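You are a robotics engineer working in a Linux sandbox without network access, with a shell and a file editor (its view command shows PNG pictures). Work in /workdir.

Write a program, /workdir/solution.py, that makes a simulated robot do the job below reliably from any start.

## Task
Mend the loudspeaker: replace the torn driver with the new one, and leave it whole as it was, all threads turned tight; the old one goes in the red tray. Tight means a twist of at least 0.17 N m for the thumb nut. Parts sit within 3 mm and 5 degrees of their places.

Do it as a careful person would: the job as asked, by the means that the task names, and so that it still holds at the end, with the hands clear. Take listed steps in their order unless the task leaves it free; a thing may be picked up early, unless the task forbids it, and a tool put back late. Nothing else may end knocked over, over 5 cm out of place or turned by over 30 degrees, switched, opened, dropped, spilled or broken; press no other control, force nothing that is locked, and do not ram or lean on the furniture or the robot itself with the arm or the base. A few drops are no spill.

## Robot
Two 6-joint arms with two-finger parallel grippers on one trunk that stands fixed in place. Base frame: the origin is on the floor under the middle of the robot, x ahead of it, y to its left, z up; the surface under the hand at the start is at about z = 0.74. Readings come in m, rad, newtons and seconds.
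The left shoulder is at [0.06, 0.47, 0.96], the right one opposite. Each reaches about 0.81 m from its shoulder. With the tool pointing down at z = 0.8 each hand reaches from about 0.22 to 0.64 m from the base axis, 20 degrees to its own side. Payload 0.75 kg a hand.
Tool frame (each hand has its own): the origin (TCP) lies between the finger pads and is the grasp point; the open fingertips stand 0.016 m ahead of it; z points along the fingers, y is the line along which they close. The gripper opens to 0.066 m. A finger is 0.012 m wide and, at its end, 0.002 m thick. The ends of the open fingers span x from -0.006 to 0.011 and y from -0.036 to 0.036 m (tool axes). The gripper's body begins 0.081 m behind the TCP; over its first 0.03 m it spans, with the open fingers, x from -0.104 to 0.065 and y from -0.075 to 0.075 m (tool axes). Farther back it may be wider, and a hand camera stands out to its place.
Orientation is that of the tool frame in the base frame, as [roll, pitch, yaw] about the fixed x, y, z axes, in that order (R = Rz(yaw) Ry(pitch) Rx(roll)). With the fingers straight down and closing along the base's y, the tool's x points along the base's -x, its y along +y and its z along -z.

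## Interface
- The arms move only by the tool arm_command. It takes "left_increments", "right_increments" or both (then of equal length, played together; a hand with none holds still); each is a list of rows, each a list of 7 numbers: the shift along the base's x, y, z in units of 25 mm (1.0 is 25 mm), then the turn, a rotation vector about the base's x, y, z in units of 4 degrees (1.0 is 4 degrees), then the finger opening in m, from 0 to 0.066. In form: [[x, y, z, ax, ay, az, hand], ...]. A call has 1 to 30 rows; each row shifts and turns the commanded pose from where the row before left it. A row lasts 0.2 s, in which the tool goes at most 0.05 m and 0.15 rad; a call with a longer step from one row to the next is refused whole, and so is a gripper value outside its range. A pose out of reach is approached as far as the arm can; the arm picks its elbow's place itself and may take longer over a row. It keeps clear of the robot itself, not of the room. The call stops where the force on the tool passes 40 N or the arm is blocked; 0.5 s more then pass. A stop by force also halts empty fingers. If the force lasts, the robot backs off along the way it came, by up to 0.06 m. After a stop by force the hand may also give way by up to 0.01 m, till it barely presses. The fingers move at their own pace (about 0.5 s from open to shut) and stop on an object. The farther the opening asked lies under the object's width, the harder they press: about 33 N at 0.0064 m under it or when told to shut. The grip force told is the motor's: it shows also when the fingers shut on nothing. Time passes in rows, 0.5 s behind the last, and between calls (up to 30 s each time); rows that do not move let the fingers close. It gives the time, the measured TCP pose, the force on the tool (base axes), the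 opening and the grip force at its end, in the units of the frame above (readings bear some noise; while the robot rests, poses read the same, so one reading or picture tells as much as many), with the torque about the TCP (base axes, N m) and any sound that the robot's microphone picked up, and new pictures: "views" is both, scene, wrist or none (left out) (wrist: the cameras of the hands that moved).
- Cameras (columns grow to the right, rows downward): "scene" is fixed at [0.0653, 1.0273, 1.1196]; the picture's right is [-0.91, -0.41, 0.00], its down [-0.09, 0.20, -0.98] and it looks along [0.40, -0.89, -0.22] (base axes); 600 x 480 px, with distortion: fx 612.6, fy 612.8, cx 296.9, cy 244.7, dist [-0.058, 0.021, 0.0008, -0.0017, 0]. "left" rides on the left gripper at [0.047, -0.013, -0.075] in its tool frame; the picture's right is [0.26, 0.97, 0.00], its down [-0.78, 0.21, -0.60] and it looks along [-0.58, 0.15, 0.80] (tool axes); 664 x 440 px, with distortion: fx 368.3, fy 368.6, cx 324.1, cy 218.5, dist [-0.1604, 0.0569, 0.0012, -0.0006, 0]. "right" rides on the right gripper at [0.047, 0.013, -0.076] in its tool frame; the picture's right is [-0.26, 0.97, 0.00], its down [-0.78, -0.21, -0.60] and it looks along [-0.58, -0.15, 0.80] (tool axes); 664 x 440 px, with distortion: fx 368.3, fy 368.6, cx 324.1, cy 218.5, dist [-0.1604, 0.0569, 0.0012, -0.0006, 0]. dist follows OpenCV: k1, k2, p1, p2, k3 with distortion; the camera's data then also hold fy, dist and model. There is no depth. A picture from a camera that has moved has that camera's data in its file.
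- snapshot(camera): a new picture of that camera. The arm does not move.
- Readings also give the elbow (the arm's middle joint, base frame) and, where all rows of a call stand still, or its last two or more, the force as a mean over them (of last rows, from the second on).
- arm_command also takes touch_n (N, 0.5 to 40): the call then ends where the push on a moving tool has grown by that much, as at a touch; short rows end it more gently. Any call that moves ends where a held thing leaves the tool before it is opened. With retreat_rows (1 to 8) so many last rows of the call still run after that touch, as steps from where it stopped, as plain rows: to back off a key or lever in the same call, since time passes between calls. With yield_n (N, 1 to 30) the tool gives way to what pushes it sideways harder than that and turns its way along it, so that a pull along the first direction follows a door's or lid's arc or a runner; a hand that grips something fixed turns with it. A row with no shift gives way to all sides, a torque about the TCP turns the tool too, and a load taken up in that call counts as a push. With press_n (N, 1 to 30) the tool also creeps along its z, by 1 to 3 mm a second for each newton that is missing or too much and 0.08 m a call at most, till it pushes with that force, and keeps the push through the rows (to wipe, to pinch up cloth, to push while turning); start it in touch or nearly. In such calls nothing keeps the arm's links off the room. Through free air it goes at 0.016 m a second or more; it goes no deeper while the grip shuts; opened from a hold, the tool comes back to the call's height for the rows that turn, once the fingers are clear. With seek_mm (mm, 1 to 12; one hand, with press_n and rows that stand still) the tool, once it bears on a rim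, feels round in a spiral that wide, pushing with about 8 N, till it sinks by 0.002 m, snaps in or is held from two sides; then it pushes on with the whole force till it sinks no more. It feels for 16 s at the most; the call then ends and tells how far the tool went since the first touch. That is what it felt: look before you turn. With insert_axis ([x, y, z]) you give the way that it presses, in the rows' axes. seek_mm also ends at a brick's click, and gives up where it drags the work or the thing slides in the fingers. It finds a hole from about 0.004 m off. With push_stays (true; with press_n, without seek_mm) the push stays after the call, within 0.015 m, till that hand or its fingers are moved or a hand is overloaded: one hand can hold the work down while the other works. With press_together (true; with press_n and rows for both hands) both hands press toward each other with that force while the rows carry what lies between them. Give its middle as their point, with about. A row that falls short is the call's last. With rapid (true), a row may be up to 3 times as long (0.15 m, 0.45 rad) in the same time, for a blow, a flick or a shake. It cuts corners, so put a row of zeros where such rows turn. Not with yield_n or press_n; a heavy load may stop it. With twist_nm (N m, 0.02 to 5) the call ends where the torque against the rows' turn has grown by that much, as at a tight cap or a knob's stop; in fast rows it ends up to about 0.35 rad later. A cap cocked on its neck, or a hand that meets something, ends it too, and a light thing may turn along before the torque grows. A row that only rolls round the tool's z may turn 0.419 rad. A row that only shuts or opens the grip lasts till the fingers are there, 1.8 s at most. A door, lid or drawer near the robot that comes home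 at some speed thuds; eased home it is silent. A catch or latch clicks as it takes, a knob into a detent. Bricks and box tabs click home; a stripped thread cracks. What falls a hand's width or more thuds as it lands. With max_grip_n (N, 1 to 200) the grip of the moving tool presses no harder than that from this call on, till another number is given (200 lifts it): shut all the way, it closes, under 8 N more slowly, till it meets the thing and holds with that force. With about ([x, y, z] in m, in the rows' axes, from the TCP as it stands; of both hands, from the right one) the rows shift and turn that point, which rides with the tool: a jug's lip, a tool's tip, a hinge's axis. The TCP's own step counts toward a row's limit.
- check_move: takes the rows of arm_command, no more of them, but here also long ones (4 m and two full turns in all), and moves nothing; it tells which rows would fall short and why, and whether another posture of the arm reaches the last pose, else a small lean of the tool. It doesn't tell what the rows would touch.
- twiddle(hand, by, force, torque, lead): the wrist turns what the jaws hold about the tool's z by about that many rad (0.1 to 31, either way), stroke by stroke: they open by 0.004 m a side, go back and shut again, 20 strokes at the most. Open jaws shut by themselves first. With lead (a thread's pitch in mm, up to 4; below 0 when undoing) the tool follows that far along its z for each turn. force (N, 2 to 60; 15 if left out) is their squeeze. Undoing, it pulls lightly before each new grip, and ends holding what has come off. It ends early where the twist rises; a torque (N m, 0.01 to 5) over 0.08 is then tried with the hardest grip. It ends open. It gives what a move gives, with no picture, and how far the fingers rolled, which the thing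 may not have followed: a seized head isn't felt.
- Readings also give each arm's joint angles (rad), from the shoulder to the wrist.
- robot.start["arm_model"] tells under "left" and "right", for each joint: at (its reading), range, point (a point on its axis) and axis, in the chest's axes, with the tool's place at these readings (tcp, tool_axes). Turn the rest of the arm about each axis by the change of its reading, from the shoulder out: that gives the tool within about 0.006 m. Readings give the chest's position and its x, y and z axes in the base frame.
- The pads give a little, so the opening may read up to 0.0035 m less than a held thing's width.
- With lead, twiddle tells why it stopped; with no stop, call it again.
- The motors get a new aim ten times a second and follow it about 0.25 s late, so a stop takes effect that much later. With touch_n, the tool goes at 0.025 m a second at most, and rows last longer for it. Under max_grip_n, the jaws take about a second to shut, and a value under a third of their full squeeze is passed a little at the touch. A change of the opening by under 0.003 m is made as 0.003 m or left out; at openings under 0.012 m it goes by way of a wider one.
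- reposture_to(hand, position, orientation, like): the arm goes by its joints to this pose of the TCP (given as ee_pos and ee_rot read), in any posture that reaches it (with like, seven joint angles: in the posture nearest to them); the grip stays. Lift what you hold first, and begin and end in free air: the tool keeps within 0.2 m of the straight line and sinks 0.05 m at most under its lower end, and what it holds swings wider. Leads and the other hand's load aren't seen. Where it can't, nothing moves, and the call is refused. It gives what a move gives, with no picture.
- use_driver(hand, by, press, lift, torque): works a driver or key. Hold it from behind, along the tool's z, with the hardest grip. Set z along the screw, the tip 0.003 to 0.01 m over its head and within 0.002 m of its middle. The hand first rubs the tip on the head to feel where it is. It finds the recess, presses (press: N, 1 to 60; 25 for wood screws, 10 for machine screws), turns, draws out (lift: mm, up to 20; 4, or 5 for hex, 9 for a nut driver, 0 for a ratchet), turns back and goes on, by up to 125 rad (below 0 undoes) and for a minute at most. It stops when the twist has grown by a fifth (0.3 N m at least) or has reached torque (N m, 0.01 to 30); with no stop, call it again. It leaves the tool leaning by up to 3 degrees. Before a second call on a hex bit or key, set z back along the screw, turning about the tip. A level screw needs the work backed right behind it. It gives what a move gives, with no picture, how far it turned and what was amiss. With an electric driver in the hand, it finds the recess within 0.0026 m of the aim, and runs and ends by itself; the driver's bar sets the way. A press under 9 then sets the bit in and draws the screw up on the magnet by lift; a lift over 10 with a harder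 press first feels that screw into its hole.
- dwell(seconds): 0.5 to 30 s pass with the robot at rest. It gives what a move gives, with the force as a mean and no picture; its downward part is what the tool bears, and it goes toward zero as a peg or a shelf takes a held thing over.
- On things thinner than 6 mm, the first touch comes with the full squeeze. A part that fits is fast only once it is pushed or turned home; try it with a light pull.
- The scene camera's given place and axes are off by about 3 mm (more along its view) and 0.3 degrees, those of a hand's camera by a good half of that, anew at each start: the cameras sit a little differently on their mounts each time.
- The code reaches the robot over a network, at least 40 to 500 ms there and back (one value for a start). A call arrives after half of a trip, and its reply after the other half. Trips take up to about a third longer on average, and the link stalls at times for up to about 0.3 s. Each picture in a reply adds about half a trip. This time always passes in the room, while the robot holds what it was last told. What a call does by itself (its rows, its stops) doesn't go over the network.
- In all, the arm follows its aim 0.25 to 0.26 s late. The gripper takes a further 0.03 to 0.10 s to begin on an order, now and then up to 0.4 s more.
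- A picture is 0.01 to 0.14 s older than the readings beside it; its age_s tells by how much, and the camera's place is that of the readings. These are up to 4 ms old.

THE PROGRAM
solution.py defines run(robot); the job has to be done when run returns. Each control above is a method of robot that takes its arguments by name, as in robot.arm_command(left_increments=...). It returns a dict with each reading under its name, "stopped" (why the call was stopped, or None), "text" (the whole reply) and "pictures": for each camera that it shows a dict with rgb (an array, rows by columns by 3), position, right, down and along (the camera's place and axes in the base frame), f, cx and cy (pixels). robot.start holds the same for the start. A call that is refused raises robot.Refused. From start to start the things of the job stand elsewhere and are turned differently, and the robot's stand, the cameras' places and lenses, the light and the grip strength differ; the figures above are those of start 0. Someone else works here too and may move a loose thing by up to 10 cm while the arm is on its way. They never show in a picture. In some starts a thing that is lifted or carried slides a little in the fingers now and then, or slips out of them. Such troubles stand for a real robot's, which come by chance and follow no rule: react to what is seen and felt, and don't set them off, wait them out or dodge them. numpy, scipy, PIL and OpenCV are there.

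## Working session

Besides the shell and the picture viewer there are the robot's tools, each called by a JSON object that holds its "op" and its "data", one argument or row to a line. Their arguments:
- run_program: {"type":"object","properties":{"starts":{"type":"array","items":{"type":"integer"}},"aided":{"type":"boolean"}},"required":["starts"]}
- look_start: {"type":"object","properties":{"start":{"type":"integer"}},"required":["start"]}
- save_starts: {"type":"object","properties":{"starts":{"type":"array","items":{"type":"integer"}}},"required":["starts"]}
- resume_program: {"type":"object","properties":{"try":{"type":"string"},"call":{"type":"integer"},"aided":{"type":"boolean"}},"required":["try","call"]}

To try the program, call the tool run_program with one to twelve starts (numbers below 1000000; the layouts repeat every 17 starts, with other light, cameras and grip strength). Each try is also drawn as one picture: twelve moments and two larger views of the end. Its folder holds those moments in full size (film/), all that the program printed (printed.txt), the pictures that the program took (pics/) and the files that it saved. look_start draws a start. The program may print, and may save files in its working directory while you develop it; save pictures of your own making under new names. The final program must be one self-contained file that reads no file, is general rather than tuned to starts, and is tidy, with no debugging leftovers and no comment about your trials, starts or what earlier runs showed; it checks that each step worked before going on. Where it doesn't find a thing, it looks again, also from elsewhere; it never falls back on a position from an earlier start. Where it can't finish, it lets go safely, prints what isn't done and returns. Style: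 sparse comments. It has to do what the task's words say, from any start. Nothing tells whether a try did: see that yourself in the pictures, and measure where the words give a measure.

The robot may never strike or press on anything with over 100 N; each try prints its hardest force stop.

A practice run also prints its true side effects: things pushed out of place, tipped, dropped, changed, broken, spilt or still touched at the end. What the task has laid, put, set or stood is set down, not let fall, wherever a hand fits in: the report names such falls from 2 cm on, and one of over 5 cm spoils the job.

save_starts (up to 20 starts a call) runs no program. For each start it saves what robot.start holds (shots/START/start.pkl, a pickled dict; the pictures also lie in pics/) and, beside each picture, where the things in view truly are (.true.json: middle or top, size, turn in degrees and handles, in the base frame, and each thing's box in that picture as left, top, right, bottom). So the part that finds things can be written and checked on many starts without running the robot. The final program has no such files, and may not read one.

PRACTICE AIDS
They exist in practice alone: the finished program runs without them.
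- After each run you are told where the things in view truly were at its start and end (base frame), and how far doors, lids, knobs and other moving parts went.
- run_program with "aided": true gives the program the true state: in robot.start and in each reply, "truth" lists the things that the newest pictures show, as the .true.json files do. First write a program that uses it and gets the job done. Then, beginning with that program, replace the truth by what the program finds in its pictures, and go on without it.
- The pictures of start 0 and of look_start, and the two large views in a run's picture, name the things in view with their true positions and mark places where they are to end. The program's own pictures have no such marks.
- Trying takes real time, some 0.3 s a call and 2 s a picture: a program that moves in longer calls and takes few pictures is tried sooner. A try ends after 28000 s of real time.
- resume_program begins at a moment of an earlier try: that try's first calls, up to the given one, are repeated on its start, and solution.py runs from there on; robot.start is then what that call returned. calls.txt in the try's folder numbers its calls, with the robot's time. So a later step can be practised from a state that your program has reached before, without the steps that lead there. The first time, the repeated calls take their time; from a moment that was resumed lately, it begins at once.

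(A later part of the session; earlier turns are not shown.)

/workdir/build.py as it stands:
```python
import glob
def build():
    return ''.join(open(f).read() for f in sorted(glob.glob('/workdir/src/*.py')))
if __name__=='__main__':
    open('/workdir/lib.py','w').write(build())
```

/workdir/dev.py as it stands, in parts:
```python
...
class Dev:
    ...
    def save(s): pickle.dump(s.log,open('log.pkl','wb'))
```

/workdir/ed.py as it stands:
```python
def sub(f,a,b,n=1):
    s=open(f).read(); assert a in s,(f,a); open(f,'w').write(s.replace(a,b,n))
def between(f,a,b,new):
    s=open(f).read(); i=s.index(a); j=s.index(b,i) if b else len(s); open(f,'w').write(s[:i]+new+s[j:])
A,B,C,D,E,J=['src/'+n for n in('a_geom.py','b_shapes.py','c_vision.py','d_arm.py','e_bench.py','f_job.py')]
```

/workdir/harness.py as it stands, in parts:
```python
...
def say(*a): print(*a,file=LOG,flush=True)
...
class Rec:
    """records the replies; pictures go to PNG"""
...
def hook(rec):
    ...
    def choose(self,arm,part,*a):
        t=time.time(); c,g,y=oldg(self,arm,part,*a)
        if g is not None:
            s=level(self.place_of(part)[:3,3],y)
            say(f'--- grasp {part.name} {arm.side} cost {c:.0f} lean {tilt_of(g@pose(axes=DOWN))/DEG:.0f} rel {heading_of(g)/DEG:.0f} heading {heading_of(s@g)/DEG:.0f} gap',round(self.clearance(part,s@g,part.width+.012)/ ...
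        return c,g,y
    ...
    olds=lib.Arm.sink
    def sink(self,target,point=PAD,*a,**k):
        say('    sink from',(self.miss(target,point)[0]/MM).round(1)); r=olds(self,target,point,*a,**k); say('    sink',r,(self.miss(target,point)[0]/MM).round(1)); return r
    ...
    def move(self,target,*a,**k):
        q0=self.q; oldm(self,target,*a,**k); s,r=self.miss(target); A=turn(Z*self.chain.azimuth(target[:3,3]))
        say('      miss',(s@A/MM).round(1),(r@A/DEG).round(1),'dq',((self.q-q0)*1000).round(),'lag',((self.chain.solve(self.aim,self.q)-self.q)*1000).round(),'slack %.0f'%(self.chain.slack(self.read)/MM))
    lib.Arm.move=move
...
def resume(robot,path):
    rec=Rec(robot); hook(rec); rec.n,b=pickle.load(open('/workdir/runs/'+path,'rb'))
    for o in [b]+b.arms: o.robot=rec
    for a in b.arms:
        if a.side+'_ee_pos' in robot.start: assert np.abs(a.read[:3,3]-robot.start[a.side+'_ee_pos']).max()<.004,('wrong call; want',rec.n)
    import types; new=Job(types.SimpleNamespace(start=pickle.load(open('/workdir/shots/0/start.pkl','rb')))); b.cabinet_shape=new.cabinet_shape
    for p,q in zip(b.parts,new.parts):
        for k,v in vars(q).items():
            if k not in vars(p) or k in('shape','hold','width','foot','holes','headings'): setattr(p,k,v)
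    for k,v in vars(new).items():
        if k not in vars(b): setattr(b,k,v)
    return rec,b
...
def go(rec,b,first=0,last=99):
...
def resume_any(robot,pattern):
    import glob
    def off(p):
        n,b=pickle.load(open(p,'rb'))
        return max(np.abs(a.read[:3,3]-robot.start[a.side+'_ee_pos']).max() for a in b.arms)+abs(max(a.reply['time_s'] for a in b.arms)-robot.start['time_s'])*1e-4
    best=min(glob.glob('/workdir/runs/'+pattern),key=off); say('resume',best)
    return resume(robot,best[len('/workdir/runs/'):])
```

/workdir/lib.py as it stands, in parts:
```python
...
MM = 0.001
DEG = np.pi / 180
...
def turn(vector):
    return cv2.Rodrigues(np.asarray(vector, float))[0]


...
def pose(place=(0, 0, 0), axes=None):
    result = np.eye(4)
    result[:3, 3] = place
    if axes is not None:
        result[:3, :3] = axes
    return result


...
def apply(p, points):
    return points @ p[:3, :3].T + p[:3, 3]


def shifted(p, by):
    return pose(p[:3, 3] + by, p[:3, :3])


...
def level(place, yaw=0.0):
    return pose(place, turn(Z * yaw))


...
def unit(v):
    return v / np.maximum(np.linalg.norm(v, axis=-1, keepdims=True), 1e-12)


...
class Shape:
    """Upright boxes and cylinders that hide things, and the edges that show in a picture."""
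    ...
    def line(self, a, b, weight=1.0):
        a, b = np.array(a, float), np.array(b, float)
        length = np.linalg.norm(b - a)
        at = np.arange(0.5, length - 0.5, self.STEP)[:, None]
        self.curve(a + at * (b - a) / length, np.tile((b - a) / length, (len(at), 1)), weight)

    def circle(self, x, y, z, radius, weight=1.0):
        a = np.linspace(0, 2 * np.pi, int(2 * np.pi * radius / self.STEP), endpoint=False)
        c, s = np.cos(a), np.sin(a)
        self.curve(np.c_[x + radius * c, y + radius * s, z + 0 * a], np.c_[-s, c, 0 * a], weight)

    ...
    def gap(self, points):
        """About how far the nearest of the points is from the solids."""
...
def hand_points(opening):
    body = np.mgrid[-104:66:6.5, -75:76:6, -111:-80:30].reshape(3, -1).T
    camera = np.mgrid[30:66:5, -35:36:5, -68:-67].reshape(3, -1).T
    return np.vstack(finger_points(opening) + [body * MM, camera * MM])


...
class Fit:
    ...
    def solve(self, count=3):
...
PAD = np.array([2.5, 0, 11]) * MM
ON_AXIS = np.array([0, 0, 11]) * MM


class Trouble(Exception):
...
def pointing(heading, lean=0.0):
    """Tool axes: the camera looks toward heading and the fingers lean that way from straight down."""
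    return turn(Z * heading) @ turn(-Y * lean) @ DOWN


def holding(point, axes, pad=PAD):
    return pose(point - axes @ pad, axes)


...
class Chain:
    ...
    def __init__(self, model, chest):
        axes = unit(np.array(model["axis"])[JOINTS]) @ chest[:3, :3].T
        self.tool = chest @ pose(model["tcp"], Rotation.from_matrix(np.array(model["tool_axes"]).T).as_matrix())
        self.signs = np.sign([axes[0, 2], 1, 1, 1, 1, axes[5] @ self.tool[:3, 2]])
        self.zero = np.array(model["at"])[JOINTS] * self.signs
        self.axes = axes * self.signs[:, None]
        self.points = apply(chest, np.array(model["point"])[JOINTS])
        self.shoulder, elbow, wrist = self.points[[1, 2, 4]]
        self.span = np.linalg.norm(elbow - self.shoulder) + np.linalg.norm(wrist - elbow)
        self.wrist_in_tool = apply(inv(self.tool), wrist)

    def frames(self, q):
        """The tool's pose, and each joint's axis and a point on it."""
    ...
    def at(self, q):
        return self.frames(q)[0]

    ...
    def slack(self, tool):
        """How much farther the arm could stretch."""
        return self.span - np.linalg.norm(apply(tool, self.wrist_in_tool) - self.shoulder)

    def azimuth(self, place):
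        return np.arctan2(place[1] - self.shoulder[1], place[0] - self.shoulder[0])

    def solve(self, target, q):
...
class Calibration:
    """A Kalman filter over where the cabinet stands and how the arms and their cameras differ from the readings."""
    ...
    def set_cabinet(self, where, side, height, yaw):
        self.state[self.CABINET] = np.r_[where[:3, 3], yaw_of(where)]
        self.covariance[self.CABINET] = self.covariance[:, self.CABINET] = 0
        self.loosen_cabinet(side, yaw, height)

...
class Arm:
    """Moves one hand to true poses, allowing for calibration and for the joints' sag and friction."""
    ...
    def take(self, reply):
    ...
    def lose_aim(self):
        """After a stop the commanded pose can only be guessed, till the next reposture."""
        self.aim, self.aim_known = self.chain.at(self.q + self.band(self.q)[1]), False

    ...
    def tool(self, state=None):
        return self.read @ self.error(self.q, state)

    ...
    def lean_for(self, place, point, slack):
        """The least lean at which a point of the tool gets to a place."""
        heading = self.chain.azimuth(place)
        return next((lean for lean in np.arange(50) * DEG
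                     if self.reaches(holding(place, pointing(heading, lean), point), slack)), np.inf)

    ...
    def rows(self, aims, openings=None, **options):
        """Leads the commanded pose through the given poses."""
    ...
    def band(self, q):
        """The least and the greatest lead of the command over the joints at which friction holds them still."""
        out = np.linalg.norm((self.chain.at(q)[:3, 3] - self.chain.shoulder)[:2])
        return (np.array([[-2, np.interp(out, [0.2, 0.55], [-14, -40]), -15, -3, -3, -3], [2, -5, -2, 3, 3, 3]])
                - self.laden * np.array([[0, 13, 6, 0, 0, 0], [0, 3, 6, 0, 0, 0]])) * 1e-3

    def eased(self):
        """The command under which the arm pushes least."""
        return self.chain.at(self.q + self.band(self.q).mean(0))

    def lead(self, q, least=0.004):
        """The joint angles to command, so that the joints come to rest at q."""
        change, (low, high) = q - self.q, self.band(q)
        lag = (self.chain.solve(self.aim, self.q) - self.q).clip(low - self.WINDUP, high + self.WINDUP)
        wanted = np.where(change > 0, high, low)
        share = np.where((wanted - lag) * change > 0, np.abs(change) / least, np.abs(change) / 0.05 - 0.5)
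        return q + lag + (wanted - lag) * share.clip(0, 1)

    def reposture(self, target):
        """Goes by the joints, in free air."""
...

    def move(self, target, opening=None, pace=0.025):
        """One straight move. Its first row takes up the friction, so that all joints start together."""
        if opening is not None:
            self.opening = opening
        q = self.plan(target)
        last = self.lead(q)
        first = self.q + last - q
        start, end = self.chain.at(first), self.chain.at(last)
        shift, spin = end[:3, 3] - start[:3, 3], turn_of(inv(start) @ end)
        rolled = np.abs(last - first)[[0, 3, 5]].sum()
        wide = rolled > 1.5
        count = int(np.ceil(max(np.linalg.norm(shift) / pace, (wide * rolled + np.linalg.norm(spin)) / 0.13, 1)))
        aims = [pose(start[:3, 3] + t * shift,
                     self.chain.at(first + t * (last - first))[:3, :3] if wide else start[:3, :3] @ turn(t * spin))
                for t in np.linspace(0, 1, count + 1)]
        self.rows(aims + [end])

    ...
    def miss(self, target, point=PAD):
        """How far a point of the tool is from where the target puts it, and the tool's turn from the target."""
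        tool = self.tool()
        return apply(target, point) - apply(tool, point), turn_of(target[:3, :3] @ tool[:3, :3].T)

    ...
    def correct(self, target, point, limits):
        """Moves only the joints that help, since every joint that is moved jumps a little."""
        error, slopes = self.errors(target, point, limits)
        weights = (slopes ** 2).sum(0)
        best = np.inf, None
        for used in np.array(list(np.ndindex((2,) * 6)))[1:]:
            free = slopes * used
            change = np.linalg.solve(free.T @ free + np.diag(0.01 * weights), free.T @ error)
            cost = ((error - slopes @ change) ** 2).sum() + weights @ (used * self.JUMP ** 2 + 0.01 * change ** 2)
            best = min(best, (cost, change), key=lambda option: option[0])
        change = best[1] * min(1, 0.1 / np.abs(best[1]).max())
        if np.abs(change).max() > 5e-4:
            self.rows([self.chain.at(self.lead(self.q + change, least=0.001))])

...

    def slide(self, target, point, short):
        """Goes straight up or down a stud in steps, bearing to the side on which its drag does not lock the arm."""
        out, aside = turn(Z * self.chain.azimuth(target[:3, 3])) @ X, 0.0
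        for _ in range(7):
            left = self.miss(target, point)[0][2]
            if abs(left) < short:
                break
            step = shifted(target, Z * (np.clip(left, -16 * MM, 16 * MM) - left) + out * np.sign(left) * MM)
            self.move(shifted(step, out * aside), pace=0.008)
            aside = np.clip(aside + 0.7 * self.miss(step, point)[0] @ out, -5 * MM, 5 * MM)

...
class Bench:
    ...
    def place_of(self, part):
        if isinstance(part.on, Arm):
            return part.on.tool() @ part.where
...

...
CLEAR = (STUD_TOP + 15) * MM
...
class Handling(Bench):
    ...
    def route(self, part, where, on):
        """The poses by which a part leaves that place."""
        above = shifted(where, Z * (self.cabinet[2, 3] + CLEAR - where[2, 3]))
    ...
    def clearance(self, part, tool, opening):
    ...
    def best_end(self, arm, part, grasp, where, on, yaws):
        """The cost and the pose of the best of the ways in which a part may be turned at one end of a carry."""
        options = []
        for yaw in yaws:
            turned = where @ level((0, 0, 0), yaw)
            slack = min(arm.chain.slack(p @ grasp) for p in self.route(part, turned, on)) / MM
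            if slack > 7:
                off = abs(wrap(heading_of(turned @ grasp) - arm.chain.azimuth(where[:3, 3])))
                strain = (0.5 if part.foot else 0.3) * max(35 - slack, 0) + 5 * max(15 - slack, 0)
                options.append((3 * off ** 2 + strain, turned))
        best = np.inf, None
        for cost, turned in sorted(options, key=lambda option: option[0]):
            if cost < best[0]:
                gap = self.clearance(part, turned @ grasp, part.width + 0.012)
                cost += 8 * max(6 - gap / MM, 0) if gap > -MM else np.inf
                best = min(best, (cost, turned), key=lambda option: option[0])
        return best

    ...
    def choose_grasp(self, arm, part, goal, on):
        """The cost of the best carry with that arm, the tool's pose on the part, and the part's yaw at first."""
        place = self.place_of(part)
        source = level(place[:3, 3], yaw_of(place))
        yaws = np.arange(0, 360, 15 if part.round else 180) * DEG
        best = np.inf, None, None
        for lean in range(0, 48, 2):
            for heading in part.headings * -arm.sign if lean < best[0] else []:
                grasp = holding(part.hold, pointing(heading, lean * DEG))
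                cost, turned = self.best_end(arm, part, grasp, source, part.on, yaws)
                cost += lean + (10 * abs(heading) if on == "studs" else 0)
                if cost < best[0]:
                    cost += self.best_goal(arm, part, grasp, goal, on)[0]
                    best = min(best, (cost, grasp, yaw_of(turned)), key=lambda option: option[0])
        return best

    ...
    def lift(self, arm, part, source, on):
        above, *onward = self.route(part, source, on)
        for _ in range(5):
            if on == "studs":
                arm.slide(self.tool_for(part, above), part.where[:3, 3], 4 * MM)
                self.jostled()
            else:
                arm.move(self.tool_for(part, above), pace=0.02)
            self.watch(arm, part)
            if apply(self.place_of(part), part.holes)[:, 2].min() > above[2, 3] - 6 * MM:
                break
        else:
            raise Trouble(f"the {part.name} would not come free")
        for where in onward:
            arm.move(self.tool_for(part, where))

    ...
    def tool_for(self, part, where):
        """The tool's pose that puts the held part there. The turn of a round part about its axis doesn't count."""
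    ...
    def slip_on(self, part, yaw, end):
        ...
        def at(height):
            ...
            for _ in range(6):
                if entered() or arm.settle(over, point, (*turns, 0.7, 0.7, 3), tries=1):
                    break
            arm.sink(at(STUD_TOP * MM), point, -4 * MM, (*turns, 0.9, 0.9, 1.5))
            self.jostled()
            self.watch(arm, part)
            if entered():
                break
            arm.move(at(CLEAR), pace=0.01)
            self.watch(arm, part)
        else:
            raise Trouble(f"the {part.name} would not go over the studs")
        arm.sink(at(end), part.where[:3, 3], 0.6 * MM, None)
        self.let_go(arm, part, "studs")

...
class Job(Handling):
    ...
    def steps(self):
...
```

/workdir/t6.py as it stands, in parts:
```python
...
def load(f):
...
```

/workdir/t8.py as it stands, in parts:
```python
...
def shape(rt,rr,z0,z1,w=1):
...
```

```bash
cd /workdir; grep RESULT runs/031_start*/log.txt
```

```text
RESULT az -0.75 reach 0.5 1.0 lean 0 -46:-3/3N -52:-5/3N -58:-19/6N -64:-23/3N -72:-35/3N -85:-50/5N Fz -2.98 [-752.  382. 1018.    6. 1604.    2.]
RESULT az -0.75 reach 0.5 0.96 lean 0 -46:-6/6N -52:-14/6N -58:-14/3N -64:-26/4N -72:-29/2N -85:-45/2N Fz -4.93 [-748.  388. 1155.   -2. 1473.    7.]
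RESULT az -0.75 reach 0.58 1.0 lean 19 -46:0/3N -52:-1/2N -58:-10/6N -64:-22/7N -72:-22/2N -85:-36/5N Fz -3.83 [-750.  494.  939.    1. 1283.   -5.]
RESULT az -0.75 reach 0.58 0.96 lean 15 -46:-0/1N -52:-2/4N -58:-3/2N -64:-19/7N -72:-27/5N -85:-37/4N Fz -4.67 [-751.  562.  967.   -3. 1272.    3.]
RESULT az -0.75 reach 0.64 1.0 lean 35 -46:1/3N -52:-1/1N -58:-10/7N -64:-14/4N -72:-17/4N -85:-29/4N Fz -4.71 [-750.  566.  935.    5.  960.    2.]
RESULT az -0.75 reach 0.64 0.96 lean 31 -46:0/2N -52:-2/4N -58:-3/7N -64:-5/3N -72:-18/8N -85:-37/7N Fz -3.72 [-751.  642.  954.   -1.  953.   -2.]
RESULT az -1.0 reach 0.5 1.0 lean 0 -46:1/1N -52:-10/6N -58:-17/6N -64:-19/3N -72:-28/4N -85:-44/4N Fz -3.76 [-1001.   393.  1034.     1.  1599.     6.]
RESULT az -1.0 reach 0.5 0.96 lean 0 -46:-0/5N -52:-8/4N -58:-10/3N -64:-19/5N -72:-24/3N -85:-40/5N Fz -3.83 [-1001.   424.  1150.    -4.  1467.    -4.]
RESULT az -1.0 reach 0.58 1.0 lean 19 -46:-1/3N -52:-6/2N -58:-16/4N -64:-12/2N -72:-27/6N -85:-37/3N Fz -4.43 [-997.  484.  948.    4. 1277.    8.]
RESULT az -1.0 reach 0.58 0.96 lean 15 -46:-2/1N -52:-6/4N -58:-8/2N -64:-21/6N -72:-26/5N -85:-44/6N Fz -3.34 [-999.  542.  974.   -3. 1267.   -2.]
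RESULT az -1.0 reach 0.64 1.0 lean 35 -46:4/1N -52:-2/7N -58:-9/6N -64:-8/2N -72:-16/4N -85:-34/6N Fz -3.56 [-1000.   572.   932.     1.   955.     4.]
RESULT az -1.0 reach 0.64 0.96 lean 31 -46:1/5N -52:-1/6N -58:-2/7N -64:-6/6N -72:-22/7N -85:-30/3N Fz -5.62 [-1001.   635.   948.     2.   979.     2.]
```

```bash
cd /workdir; ls runs/029_start1/ runs/029_start1/film runs/029_start1/pics; ls runs/027_start1/film
```

```text
runs/029_start1/:
calls.txt
film
film.png
log.txt
pics
printed.txt
rec.pkl
solution.py

runs/029_start1/film:
00_269s.png
01_269s.png
02_283s.png
03_283s.png
04_299s.png
05_299s.png
06_315s.png
07_315s.png
08_331s.png
09_331s.png
10_331s.png
11_331s.png

runs/029_start1/pics:
196_left.json
196_left.png
210_scene.json
210_scene.png
00_0s.png
01_25s.png
02_47s.png
03_76s.png
04_93s.png
05_116s.png
06_138s.png
07_169s.png
08_201s.png
09_251s.png
10_285s.png
11_334s.png
```

View /workdir/runs/029_start1/film.png

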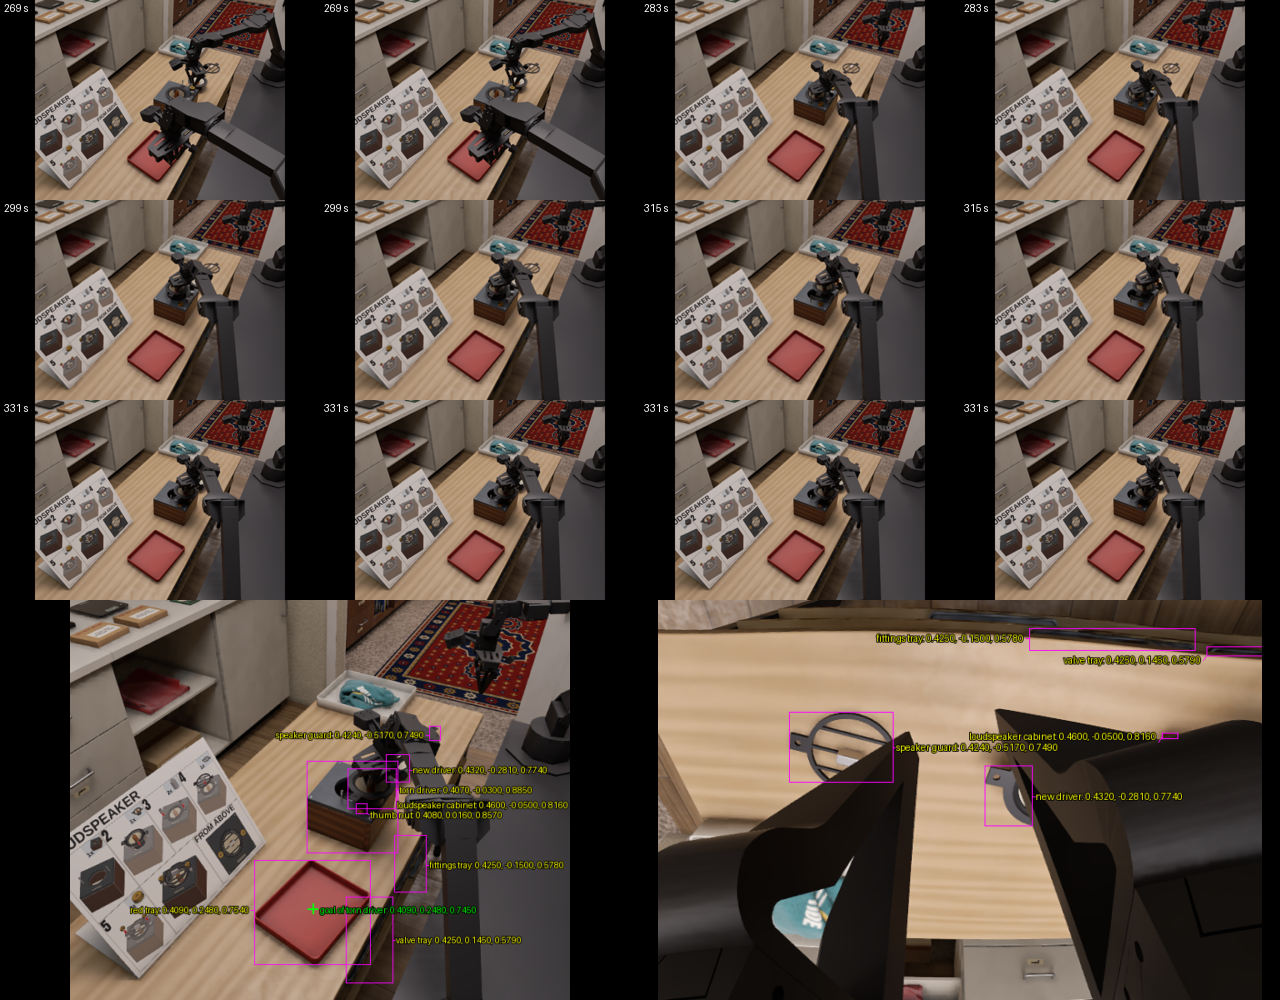

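```bash
cd /workdir; cat > solution.py <<'EOF'
import sys; sys.path.insert(0,'/workdir')
from harness import *
def run(robot):
    rec=Rec(robot); s=dict(pickle.load(open('/workdir/shots/0/start.pkl','rb')))
    import types
    arm=Arm(types.SimpleNamespace(start=s),'left',Calibration()); arm.robot=rec; arm.take(robot.start); arm.opening=0.0; arm.laden=True
    arm.lose_aim(); arm.reposture(shifted(arm.tool(),Z*0.002))
    az=-0.56
    arm.move(pose(np.r_[arm.chain.shoulder[:2]+.55*np.array([np.cos(az),np.sin(az)]),.97],pointing(az,.3)))
    try:
      for reach,more in ((0.58,20),(0.58,10),(0.62,20),(0.65,20),(0.62,10),(0.58,0),(0.65,10),(0.62,0),(0.65,0)):
        place=np.r_[arm.chain.shoulder[:2]+reach*np.array([np.cos(az),np.sin(az)]),.865]
        lean=arm.lean_for(place,np.zeros(3),0.045)+more*DEG
        out=[]
        for lag in (-54,-60,-68,-80,-95,-60):
            if lag in(-54,-80): arm.move(pose(place,pointing(az,lean)))
            q0=arm.q; a=arm.chain.solve(arm.aim,arm.q); a[1]=q0[1]+lag*1e-3
            arm.rows([arm.chain.at(a)]*3)
            out.append(f'{lag}:{(arm.q-q0)[1]*1000:.0f}/{np.hypot(*arm.force[:2]):.0f}N')
        say('RESULT reach',reach,'lean %.0f'%(lean/DEG),*out,'Fz',arm.force[2],(arm.q*1000).round())
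    except Trouble as t: say('RESULT',t)
EOF
```

```text
(no output)
```

{"op": "resume_program", "data": {
  "try": "026_start0",
  "call": 158,
  "aided": true
}}

```text
start 0: the program ran to its end; ended at 394 s after 74 calls; force stops 0; side effects: mo torn is still touched; picture: runs/032_start0/film.png
truly, at the start (base frame, m): new driver middle [0.364, -0.266, 0.774], turned -99.0 degrees; spacer sleeve middle [0.41, 0.067, 0.865], turned -90.0 degrees; spacer sleeve middle [0.41, -0.067, 0.865], turned -90.0 degrees; speaker guard middle [0.41, 0.0, 0.885], turned -90.0 degrees; thumb nut middle [0.41, 0.067, 0.888], turned -90.0 degrees; thumb nut middle [0.41, -0.067, 0.888], turned -90.0 degrees; torn driver middle [0.41, 0.0, 0.836], turned -90.0 degrees; red tray top [0.393, 0.32, 0.745], turned -109.0 degrees; loudspeaker cabinet middle [0.41, 0.0, 0.816], turned -90.0 degrees; red tray middle [0.393, 0.32, 0.754], turned -109.0 degrees; loudspeaker leaflet middle [0.637, 0.403, 0.873], turned -90.0 degrees
truly, at the end (base frame, m): new driver middle [0.364, -0.266, 0.774], turned -99.0 degrees; spacer sleeve middle [0.34, 0.029, 0.861], turned -76.0 degrees; spacer sleeve middle [0.342, -0.03, 0.861], turned -75.0 degrees; speaker guard middle [0.37, -0.476, 0.749], turned -91.0 degrees; thumb nut middle [0.359, 0.068, 0.857], turned -52.0 degrees; thumb nut middle [0.357, -0.07, 0.857], turned 123.0 degrees; torn driver middle [0.614, 0.122, 0.841], turned -76.0 degrees; red tray top [0.393, 0.32, 0.745], turned -109.0 degrees; loudspeaker cabinet middle [0.41, -0.001, 0.816], turned -90.0 degrees; loudspeaker leaflet middle [0.649, 0.403, 0.873], turned -87.0 degrees; red tray middle [0.393, 0.32, 0.754], turned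 -109.0 degrees; valve tray middle [0.375, 0.195, 0.579], turned -90.0 degrees; fittings tray middle [0.375, -0.1, 0.578], turned -90.0 degrees
```

```bash
cd /workdir; grep RESULT runs/032_start*/log.txt
```

```text
RESULT reach 0.58 lean 29 -54:-0/4N -60:-7/4N -68:-19/5N -80:-34/4N -95:-49/3N -60:-11/4N Fz -5.31 [-559.  498. 1458.   12.  599.   10.]
RESULT reach 0.58 lean 19 -54:-4/2N -60:-4/2N -68:-12/2N -80:-20/3N -95:-38/5N -60:-1/5N Fz -5.73 [-560.  625. 1238.    4.  890.    6.]
RESULT reach 0.62 lean 40 -54:-0/4N -60:-4/4N -68:-14/5N -80:-27/5N -95:-40/3N -60:-2/3N Fz -6.22 [-561.  591. 1428.   -9.  372.   -9.]
RESULT reach 0.65 lean 49 -54:-2/1N -60:-1/1N -68:-12/4N -80:-27/5N -95:-43/5N -60:-5/5N Fz -6.48 [-561.  645. 1393.  -23.  185.  -22.]
RESULT reach 0.62 lean 30 -54:-0/0N -60:-0/0N -68:-8/2N -80:-27/6N -95:-41/4N -60:-5/4N Fz -5.84 [-561.  634. 1241.   -5.  664.    3.]
RESULT reach 0.58 lean 9 -54:-1/2N -60:-1/0N -68:-0/4N -80:-16/6N -95:-34/7N -60:-2/8N Fz -4.57 [-559.  740.  996.    0. 1189.   -1.]
RESULT reach 0.65 lean 39 -54:0/4N -60:-2/2N -68:-6/4N -80:-23/6N -95:-38/6N -60:-2/5N Fz -6.14 [-561.  684. 1229.    1.  473.    4.]
RESULT reach 0.62 lean 20 -54:-0/2N -60:0/0N -68:-0/4N -80:-16/7N -95:-30/5N -60:-2/7N Fz -4.74 [-558.  768.  993.    8.  983.   12.]
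RESULT reach 0.65 lean 29 -54:1/1N -60:-1/2N -68:-5/5N -80:-16/5N -95:-2/9N -60:0/5N Fz -5.34 [-560.  823.  983.    1.  810.    6.]
```

```bash
cd /workdir; cat rep.py | head -30; cat > t17.py <<'EOF'
from viz import *
import glob,types,sys
def calls(path):
    f=open(path,'rb')
    while True:
        try: yield pickle.load(f)
        except EOFError: return
S=pickle.load(open('shots/0/start.pkl','rb'))
out=[]
for d in sorted(glob.glob('runs/024_*')+glob.glob('runs/02[5-9]_*')+glob.glob('runs/03[0-2]_*')):
    k=int(d.split('start')[1]); S=pickle.load(open(f'shots/{k}/start.pkl','rb'))
    arms={h:Arm(types.SimpleNamespace(start=S),h,Calibration()) for h in('left','right')}
    for a in arms.values(): a.aim=None
    for n,(name,kw,r) in enumerate(calls(d+'/rec.pkl')):
        h=kw.get('hand') or next((x[:-11] for x in kw if x.endswith('_increments')),None)
        if not h: continue
        a=arms[h]; q0=a.q; a.take(r)
        if name=='reposture_to': a.aim=pose(kw['position'],Rotation.from_euler('xyz',kw['orientation']).as_matrix())
        elif a.aim is not None:
            for row in np.array(kw[h+'_increments']): a.aim=pose(a.aim[:3,3]+row[:3]*.025,turn(row[3:6]*4*DEG)@a.aim[:3,:3])
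        if a.stopped: a.aim=None
        if a.aim is None: continue
        lag=a.chain.solve(a.aim,a.q)-a.q
        t,ax,pts=a.chain.frames(a.q); u=turn(Z*a.chain.azimuth(t[:3,3]))@X
        rr=[(p-a.chain.shoulder)@u for p in(pts[2],pts[4],t[:3,3])]
        laden=abs(a.width-.0203)<.001 and a.squeeze>20
        out.append([int(d[5:8]),k,h=='left',n,laden,*rr,*(a.q-q0)[1:3]*1000,*lag[1:3]*1000,a.chain.slack(a.read)*1000,r['time_s']])
np.save('v/lags.npy',np.array(out,float))
EOF
python3 t17.py; cat > t18.py <<'EOF'
import numpy as np,cv2
D=np.load('v/lags.npy'); laden=D[:,4]>0
G=D[:,5:8]@[.92,.95,.23]+laden*.33*D[:,7]
dq,lag=D[:,8],D[:,10]
im=np.full((700,1100,3),255,np.uint8)
def P(g,l): return int(50+g*850),int(100-l*4.5)
for g in np.arange(0,1.25,.1): cv2.line(im,P(g,20),P(g,-130),(220,)*3); cv2.putText(im,'%.1f'%g,P(g,15),0,.4,(0,0,0))
for l in range(-130,21,10): cv2.line(im,P(0,l),P(1.2,l),(220,)*3); cv2.putText(im,str(l),P(-.05,l),0,.4,(0,0,0))
for g,d,l,la in zip(G,dq,lag,laden):
    c=((0,0,255) if la else (255,0,0)) if d<-10 else ((0,160,255) if la else (0,170,0)) if d>10 else (0,0,0) if l<-55 else None
    if c: cv2.circle(im,P(g,l),2,c,-1)
cv2.imwrite('v/lags.png',im)
EOF
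python3 t18.py
```

```text
from t6 import *
import lib
class Dummy:
    def __init__(s,start): s.start=dec(start)
def dec(r):
    r=dict(r); r['pictures']={c:dict(p,rgb=cv2.imdecode(p['rgb'],1)) for c,p in r.get('pictures',{}).items()}; return r
def truth(r,name): return [t for t in r['truth'] if name in t['name'] and 'centre' in t]
def fresh(L):
    b=Job(Dummy(L[0][2])); c=truth(L[0][2],'cabinet')[0]
    b.calibration.set_cabinet(level((*c['centre'][:2],.85),(c['yaw']+90)*DEG),.0005,.0003,.003); return b
def steps(b,L,first=0):
    """yields (n, arm, picture) for each snapshot"""
    for i,(name,k,r) in enumerate(L):
        if i==0: continue
        if name=='snapshot':
            if k['camera']=='scene': continue
            arm=b.arms[k['camera']=='right']; p=Picture(dec(r)['pictures'][k['camera']]); p.cover(arm.mount(),arm.width); yield i+first,arm,p
        else:
            h=k.get('hand') or next((x[:-11] for x in k if x.endswith('_increments')),None)
            if h: b.arms[h=='right'].take(r)
```

View /workdir/v/lags.png

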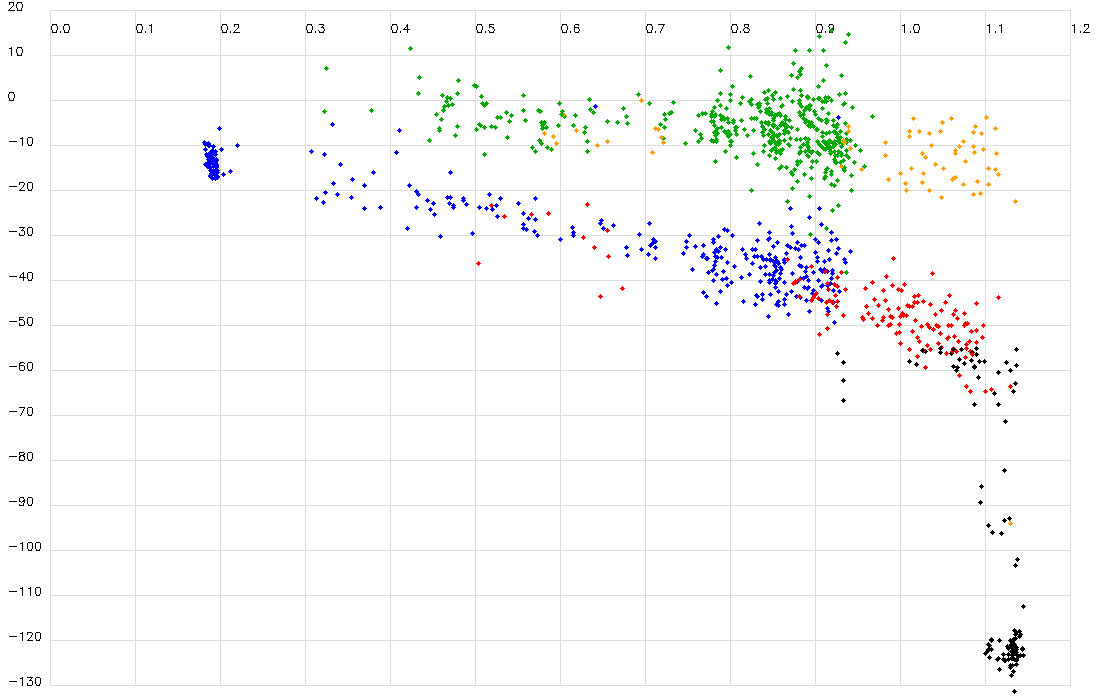

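```bash
cd /workdir; cat > t19.py <<'EOF'
from viz import *
import types
S=pickle.load(open('shots/0/start.pkl','rb'))
b=Job(types.SimpleNamespace(start=S))
def G(arm,T,laden=True):
    q=arm.chain.solve(T,[arm.chain.azimuth(T[:3,3]),.5,1.2,0,1.0,0])
    t,ax,pts=arm.chain.frames(q); u=turn(Z*q[0])@X; u=unit((pts[4]-arm.chain.shoulder)*[1,1,0])
    rr=np.array([(p-arm.chain.shoulder)@u for p in(pts[2],pts[4],t[:3,3])])
    return rr@[.92,.95,.23+.33*laden]
for p,s in zip(b.nuts+b.sleeves,[(-52,67),(-52,-67),(-70,28),(-70,-28)]): p.on='baffle'; p.where=pose(np.r_[s,0]*MM)
b.guard.on='lost'; part=b.torn
arm=b.arms[0]
for cab in (0.41,0.05),(0.46,0.1),(0.41,0),(0.46,0.05),(0.41,-.05),(0.46,0),(0.46,-.05),(0.46,-.1),(0.51,-.1):
    b.calibration.set_cabinet(level((*cab,.85)),.001,.001,.001)
    src=b.place_of(part); az=arm.chain.azimuth(src[:3,3])
    print(cab,'reach %.3f az %.0f'%(np.linalg.norm((src[:3,3]-arm.chain.shoulder)[:2]),az/DEG))
    for hold in 3,6:
      for h in (-30,-40,-50):
        o=[]
        for lean in range(10,66,5):
            g=holding(Z*hold*MM,pointing(h*DEG,lean*DEG))
            if min(arm.chain.slack(p@g) for p in b.route(part,src,'studs'))<.01: o.append('    -      '); continue
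            o.append('%d:%.2f/%3.0f'%(lean,max(G(arm,p@g) for p in [src]+b.route(part,src,'studs')),b.clearance(part,src@g,.032)/MM))
        if hold==3: print('  ',hold,h,*o)
print('self clearance')
for lean in range(20,70,5):
    print(lean,[round(min(Shape.gap(types.SimpleNamespace(size=.08,solids=part.shape.solids[:3]),apply(holding(Z*hold*MM,pointing(-40*DEG,lean*DEG)),hand_points(w))) for w in(.02,.032))/MM,1) for hold in(3,6,9)])
EOF
python3 t19.py
```

```text
(0.41, 0.05) reach 0.547 az -50
   3 -30 10:1.01/ 13 15:0.98/ 11 20:0.96/ 10 25:0.93/ 10 30:0.91/ 11 35:0.89/ 11 40:0.88/  9 45:0.86/  5 50:0.85/  3 55:0.84/ -3 60:0.84/-11 65:0.84/-14
   3 -40 10:1.01/ 13 15:0.98/ 10 20:0.95/  8 25:0.93/  4 30:0.90/  3 35:0.88/  3 40:0.87/  4 45:0.85/  4 50:0.84/ -0 55:0.83/ -4 60:0.83/-12 65:0.82/-16
   3 -50 10:1.00/ 15 15:0.98/ 11 20:0.95/  7 25:0.92/  3 30:0.90/  1 35:0.88/  1 40:0.86/ -2 45:0.85/ -2 50:0.83/ -3 55:0.83/ -4 60:0.82/-12 65:0.82/-16
(0.46, 0.1) reach 0.545 az -43
   3 -30 10:1.00/ 13 15:0.97/ 11 20:0.95/ 10 25:0.92/ 10 30:0.90/ 11 35:0.88/ 11 40:0.86/  9 45:0.85/  5 50:0.84/  3 55:0.83/ -3 60:0.82/-11 65:0.82/-14
   3 -40 10:1.00/ 13 15:0.97/ 10 20:0.95/  8 25:0.92/  4 30:0.90/  3 35:0.88/  3 40:0.86/  4 45:0.84/  4 50:0.83/ -0 55:0.82/ -4 60:0.82/-12 65:0.82/-16
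   3 -50 10:1.00/ 15 15:0.97/ 11 20:0.95/  7 25:0.92/  3 30:0.90/  1 35:0.88/  1 40:0.86/ -2 45:0.85/ -2 50:0.83/ -3 55:0.82/ -4 60:0.82/-12 65:0.82/-16
(0.41, 0) reach 0.586 az -53
   3 -30 10:1.10/ 13 15:1.07/ 11 20:1.04/ 10 25:1.02/ 10 30:1.00/ 11 35:0.98/ 11 40:0.96/  9 45:0.95/  5 50:0.94/  3 55:0.93/ -3 60:0.92/-11 65:0.92/-14
   3 -40 10:1.09/ 13 15:1.06/ 10 20:1.04/  8 25:1.01/  4 30:0.99/  3 35:0.97/  3 40:0.95/  4 45:0.93/  4 50:0.92/ -0 55:0.91/ -4 60:0.91/-12 65:0.90/-16
   3 -50 10:1.09/ 15 15:1.06/ 11 20:1.03/  7 25:1.01/  3 30:0.98/  1 35:0.96/  1 40:0.94/ -2 45:0.93/ -2 50:0.92/ -3 55:0.91/ -4 60:0.90/-12 65:0.89/-16
(0.46, 0.05) reach 0.580 az -46
   3 -30 10:1.08/ 13 15:1.05/ 11 20:1.03/ 10 25:1.00/ 10 30:0.98/ 11 35:0.96/ 11 40:0.94/  9 45:0.93/  5 50:0.91/  3 55:0.90/ -3 60:0.90/-11 65:0.90/-14
   3 -40 10:1.08/ 13 15:1.05/ 10 20:1.02/  8 25:1.00/  4 30:0.97/  3 35:0.95/  3 40:0.93/  4 45:0.92/  4 50:0.90/ -0 55:0.89/ -4 60:0.89/-12 65:0.88/-16
   3 -50 10:1.08/ 15 15:1.05/ 11 20:1.02/  7 25:1.00/  3 30:0.97/  1 35:0.95/  1 40:0.93/ -2 45:0.92/ -2 50:0.90/ -3 55:0.89/ -4 60:0.89/-12 65:0.88/-16
(0.41, -0.05) reach 0.627 az -56
   3 -30     -           -       20:1.13/ 10 25:1.11/ 10 30:1.09/ 11 35:1.07/ 11 40:1.05/  9 45:1.04/  5 50:1.03/  3 55:1.02/ -3 60:1.01/-11 65:1.00/-14
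   3 -40     -           -       20:1.13/  8 25:1.10/  4 30:1.08/  3 35:1.06/  3 40:1.04/  4 45:1.02/  4 50:1.01/ -0 55:1.00/ -4 60:0.99/-12 65:0.98/-16
   3 -50     -       15:1.15/ 11 20:1.12/  7 25:1.10/  3 30:1.07/  1 35:1.05/  1 40:1.03/ -2 45:1.01/ -2 50:1.00/ -3 55:0.99/ -4 60:0.98/-12 65:0.97/-16
(0.46, 0) reach 0.617 az -50
   3 -30     -       15:1.13/ 11 20:1.11/ 10 25:1.08/ 10 30:1.06/ 11 35:1.04/ 11 40:1.02/  9 45:1.01/  5 50:0.99/  3 55:0.98/ -3 60:0.98/-11 65:0.97/-14
   3 -40     -       15:1.13/ 10 20:1.10/  8 25:1.08/  4 30:1.05/  3 35:1.03/  3 40:1.01/  4 45:1.00/  4 50:0.98/ -0 55:0.97/ -4 60:0.96/-12 65:0.96/-16
   3 -50     -       15:1.13/ 11 20:1.10/  7 25:1.07/  3 30:1.05/  1 35:1.03/  1 40:1.01/ -2 45:0.99/ -2 50:0.98/ -3 55:0.97/ -4 60:0.96/-12 65:0.95/-16
(0.46, -0.05) reach 0.656 az -52
   3 -30     -           -           -       25:1.17/ 10 30:1.15/ 11 35:1.13/ 11 40:1.11/  9 45:1.09/  5 50:1.08/  3 55:1.07/ -3 60:1.06/-11 65:1.05/-14
   3 -40     -           -           -       25:1.16/  4 30:1.14/  3 35:1.11/  3 40:1.09/  4 45:1.08/  4 50:1.06/ -0 55:1.05/ -4 60:1.04/-12 65:1.04/-16
   3 -50     -           -           -       25:1.16/  3 30:1.13/  1 35:1.11/  1 40:1.09/ -2 45:1.07/ -2 50:1.06/ -3 55:1.04/ -4 60:1.04/-12 65:1.03/-16
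(0.46, -0.1) reach 0.696 az -55
   3 -30     -           -           -           -           -           -       40:1.20/  9 45:1.18/  5 50:1.16/  3 55:1.15/ -3 60:1.14/-11 65:1.14/-14
   3 -40     -           -           -           -           -       35:1.20/  3 40:1.18/  4 45:1.16/  4 50:1.15/ -0 55:1.13/ -4 60:1.12/-12 65:1.12/-16
   3 -50     -           -           -           -           -       35:1.20/  1 40:1.17/ -2 45:1.16/ -2 50:1.14/ -3 55:1.13/ -4 60:1.12/-12 65:1.11/-16
(0.51, -0.1) reach 0.726 az -52
   3 -30     -           -           -           -           -           -           -           -       50:1.22/  3 55:1.21/ -3 60:1.19/-11 65:1.19/-14
   3 -40     -           -           -           -           -           -           -       45:1.22/  4 50:1.20/ -0 55:1.19/ -4 60:1.18/-12 65:1.17/-16
   3 -50     -           -           -           -           -           -           -       45:1.22/ -2 50:1.20/ -3 55:1.18/ -4 60:1.17/-12 65:1.16/-16
self clearance
20 [np.float64(8.9), np.float64(11.4), np.float64(11.4)]
25 [np.float64(7.9), np.float64(10.7), np.float64(11.2)]
30 [np.float64(7.6), np.float64(9.4), np.float64(11.0)]
35 [np.float64(7.3), np.float64(8.0), np.float64(10.9)]
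40 [np.float64(6.6), np.float64(7.0), np.float64(9.6)]
45 [np.float64(4.9), np.float64(6.9), np.float64(8.2)]
50 [np.float64(3.0), np.float64(6.0), np.float64(6.7)]
55 [np.float64(2.4), np.float64(4.2), np.float64(6.7)]
60 [np.float64(0.8), np.float64(2.3), np.float64(5.3)]
65 [np.float64(-1.5), np.float64(1.5), np.float64(3.4)]
```

```bash
cd /workdir; python3 - <<'EOF'
import json,glob
for k in range(17):
    T={}
    for f in glob.glob(f'shots/{k}/pics/*.true.json'):
        d=json.load(open(f)); d=d if isinstance(d,list) else d.get('things',d)
        for t in d:
            if 'centre' in t: T[t['name']]=t
    print(k,*[f"{n.split()[-2] if n!='loudspeaker cabinet' else 'cab'} {T[n]['centre'][:2]} {T[n]['yaw']:.0f}" for n in('loudspeaker cabinet','red tray','new driver') if n in T], T['new driver'].get('size'))
EOF
ls shots/8/pics
```

```text
0 cab [0.41, 0.0] -90 red [0.393, 0.32] -109 new [0.364, -0.266] -99 [0.154, 0.112, 0.068]
1 cab [0.46, -0.05] -90 red [0.409, 0.248] -99 new [0.432, -0.281] -102 [0.154, 0.112, 0.068]
2 cab [0.41, 0.0] -90 red [0.361, 0.297] -100 new [0.422, -0.264] 80 [0.154, 0.112, 0.068]
3 cab [0.46, -0.05] -90 red [0.399, 0.231] -94 new [0.486, -0.301] 96 [0.154, 0.112, 0.068]
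4 cab [0.41, -0.05] -90 red [0.357, 0.248] -91 new [0.392, -0.318] 91 [0.154, 0.112, 0.068]
5 cab [0.41, -0.05] -90 red [0.376, 0.216] -79 new [0.397, -0.36] -41 [0.154, 0.112, 0.068]
6 cab [0.46, -0.05] -90 red [0.444, 0.258] -105 new [0.438, -0.335] 97 [0.154, 0.112, 0.068]
7 cab [0.41, 0.0] -90 red [0.366, 0.314] -104 new [0.403, -0.27] 21 [0.154, 0.112, 0.068]
8 cab [0.51, -0.1] -90 red [0.471, 0.215] -73 new [0.511, -0.33] -94 [0.154, 0.112, 0.068]
9 cab [0.46, 0.0] -90 red [0.448, 0.309] -100 new [0.421, -0.3] -26 [0.154, 0.112, 0.068]
10 cab [0.41, 0.05] -90 red [0.389, 0.35] -70 new [0.356, -0.221] 81 [0.154, 0.112, 0.068]
11 cab [0.41, -0.05] -90 red [0.353, 0.231] -84 new [0.4, -0.275] -121 [0.154, 0.112, 0.068]
12 cab [0.41, 0.0] -90 red [0.389, 0.311] -110 new [0.389, -0.266] -72 [0.154, 0.112, 0.068]
13 cab [0.41, 0.0] -90 red [0.381, 0.281] -100 new [0.392, -0.277] 51 [0.154, 0.112, 0.068]
14 cab [0.46, -0.05] -90 red [0.415, 0.228] -99 new [0.414, -0.267] -119 [0.154, 0.112, 0.068]
15 cab [0.46, 0.05] -90 red [0.409, 0.359] -76 new [0.425, -0.195] -17 [0.154, 0.112, 0.068]
16 cab [0.46, 0.1] -90 red [0.422, 0.39] -72 new [0.436, -0.113] -38 [0.154, 0.112, 0.068]
000_left.json
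000_left.png
000_left.true.json
000_right.json
000_right.png
000_right.true.json
000_scene.json
000_scene.png
000_scene.true.json
```

View /workdir/shots/8/pics/000_scene.png

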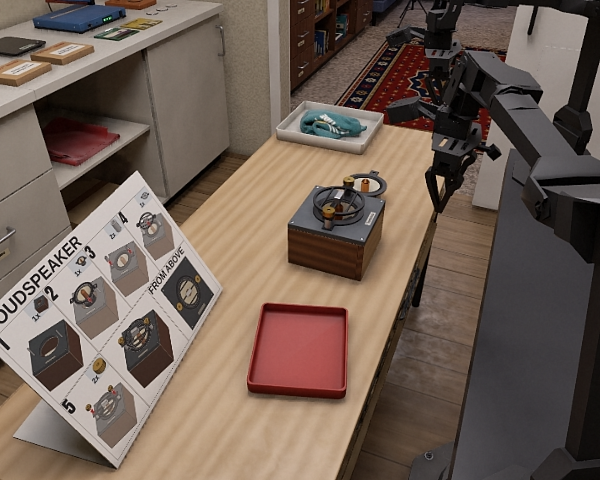

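```bash
cd /workdir; python3 - <<'EOF'
from ed import *
sub(D,'''        self.span = np.linalg.norm(elbow - self.shoulder) + np.linalg.norm(wrist - elbow)
''','''        self.upper, self.fore = np.linalg.norm(elbow - self.shoulder), np.linalg.norm(wrist - elbow)
''')
sub(D,'''        return self.span - np.linalg.norm(apply(tool, self.wrist_in_tool) - self.shoulder)
''','''        return self.upper + self.fore - np.linalg.norm(apply(tool, self.wrist_in_tool) - self.shoulder)

    def load(self, tool, laden):
        """The moment of the weights about the shoulder, in kg m."""
        wrist = apply(tool, self.wrist_in_tool) - self.shoulder
        out, far = np.linalg.norm(wrist[:2]), np.linalg.norm(wrist)
        bend = np.arccos(min((self.upper ** 2 + far ** 2 - self.fore ** 2) / (2 * self.upper * far), 1))
        return (0.92 * self.upper * np.cos(np.arctan2(wrist[2], out) + bend) + 0.95 * out
                + (0.23 + 0.33 * laden) * np.linalg.norm((tool[:3, 3] - self.shoulder)[:2]))
''')
sub(D,'''ON_AXIS = np.array([0, 0, 11]) * MM
''','''ON_AXIS = np.array([0, 0, 11]) * MM
EASY_LOAD, MOST_LOAD = 1.0, 1.11
''')
between(D,'''        out = np.linalg.norm((self.chain.at(q)[:3, 3] - self.chain.shoulder)[:2])
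        return (np.array([[-2''','    def eased','''        load = self.chain.load(self.chain.at(q), self.laden)
        return np.array([[-2, np.interp(load, [0.2, 0.9, 1.05, 1.14], [-14, -39, -51, -63]), -15 - 6 * self.laden, -3, -3, -3],
                         [2, np.interp(load, [0.5, 0.9, 1.1], [-2, -7, -13]), -2 - 6 * self.laden, 3, 3, 3]]) * 1e-3

''')
sub(D,'''        lag = (self.chain.solve(self.aim, self.q) - self.q).clip(low - self.WINDUP, high + self.WINDUP)
''','''        lag = (self.chain.solve(self.aim, self.q) - self.q).clip(low - self.WINDUP, high + self.WINDUP)
        lag[1] = max(lag[1], low[1] - 0.008)
''')
sub(D,'''    def move(self, target, opening=None, pace=0.025):
        """One straight move. Its first row takes up the friction, so that all joints start together."""''','''    def move(self, target, opening=None, pace=0.025, most_lead=np.inf):
        """One straight move. Its first row takes up the friction, so that all joints start together."""''')
sub(D,'''        first = self.q + last - q
''','''        first = self.q + last - q
        last[1] = max(last[1], self.q[1] - most_lead)
''')
sub(D,'''        count = int(np.ceil(max(np.linalg.norm(shift) / pace, (wide * rolled + np.linalg.norm(spin)) / 0.13, 1)))
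''','''        heave = (first[1] - last[1]) * (self.chain.load(self.read, self.laden) > EASY_LOAD)
        count = int(max(np.linalg.norm(shift) / pace, (wide * rolled + np.linalg.norm(spin)) / 0.13, heave / 0.02)) + 1
''')
between(D,'    def slide(self','    def sink','''    def climb(self, target, point):
        """Goes up in steps. A loaded shoulder stalls if it is commanded too far ahead, and the hand then drifts inward."""
        out, aside = turn(Z * self.chain.azimuth(target[:3, 3])) @ X, 0.5 * MM
        for _ in range(7):
            left = self.miss(target, point)[0][2]
            if left < 4 * MM:
                break
            step = shifted(target, -Z * (left - 16 * MM) * (left > 22 * MM))
            self.move(shifted(step, out * aside), pace=0.008, most_lead=0.074)
            aside = np.clip(aside + 0.7 * self.miss(step, point)[0] @ out, -5 * MM, 5 * MM)

''')
sub(D,'''            best = min(best, (cost, change), key=lambda option: option[0])
''','''            if change[1] >= 0 or self.chain.load(self.read, self.laden) < MOST_LOAD:
                best = min(best, (cost, change), key=lambda option: option[0])
''')
sub(J,"arm.slide(self.tool_for(part, above), part.where[:3, 3], 4 * MM)","arm.climb(self.tool_for(part, above), part.where[:3, 3])")
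sub(J,"            arm.move(at(CLEAR), pace=0.01)\n","            arm.climb(at(CLEAR), part.where[:3, 3])\n")
sub(J,'''                strain = (0.5 if part.foot else 0.3) * max(35 - slack, 0) + 5 * max(15 - slack, 0)
''','''                load = max(arm.chain.load(p @ grasp, part.foot > 0) for p in [turned, *self.route(part, turned, on)])
                strain = 0.3 * max(35 - slack, 0) + 5 * max(15 - slack, 0) + 400 * max(load - EASY_LOAD, 0)
''')
sub(J,"for lean in range(0, 48, 2):","for lean in range(0, 54, 2):")
sub('harness.py',"""'slack %.0f'%(arm.chain.slack(s@g)/MM),""","""'slack %.0f load %.2f'%(arm.chain.slack(s@g)/MM,arm.chain.load(s@g,part.foot>0)),""")
sub('harness.py',"""'slack %.0f'%(self.chain.slack(self.read)/MM))""","""'slack %.0f load %.2f'%(self.chain.slack(self.read)/MM,self.chain.load(self.read,self.laden)))""")
sub('harness.py',"""    for k,v in vars(new).items():
""","""    for a,c in zip(b.arms,new.arms): a.chain.upper,a.chain.fore=c.chain.upper,c.chain.fore
    for k,v in vars(new).items():
""")
EOF
python3 build.py; cat > solution.py <<'EOF'
import sys; sys.path.insert(0,'/workdir')
from harness import *
def run(robot):
    rec,b=resume_any(robot,'024_start*/ck_4.pkl')
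    go(rec,b,5,6)
EOF
```

```text
(no output)
```

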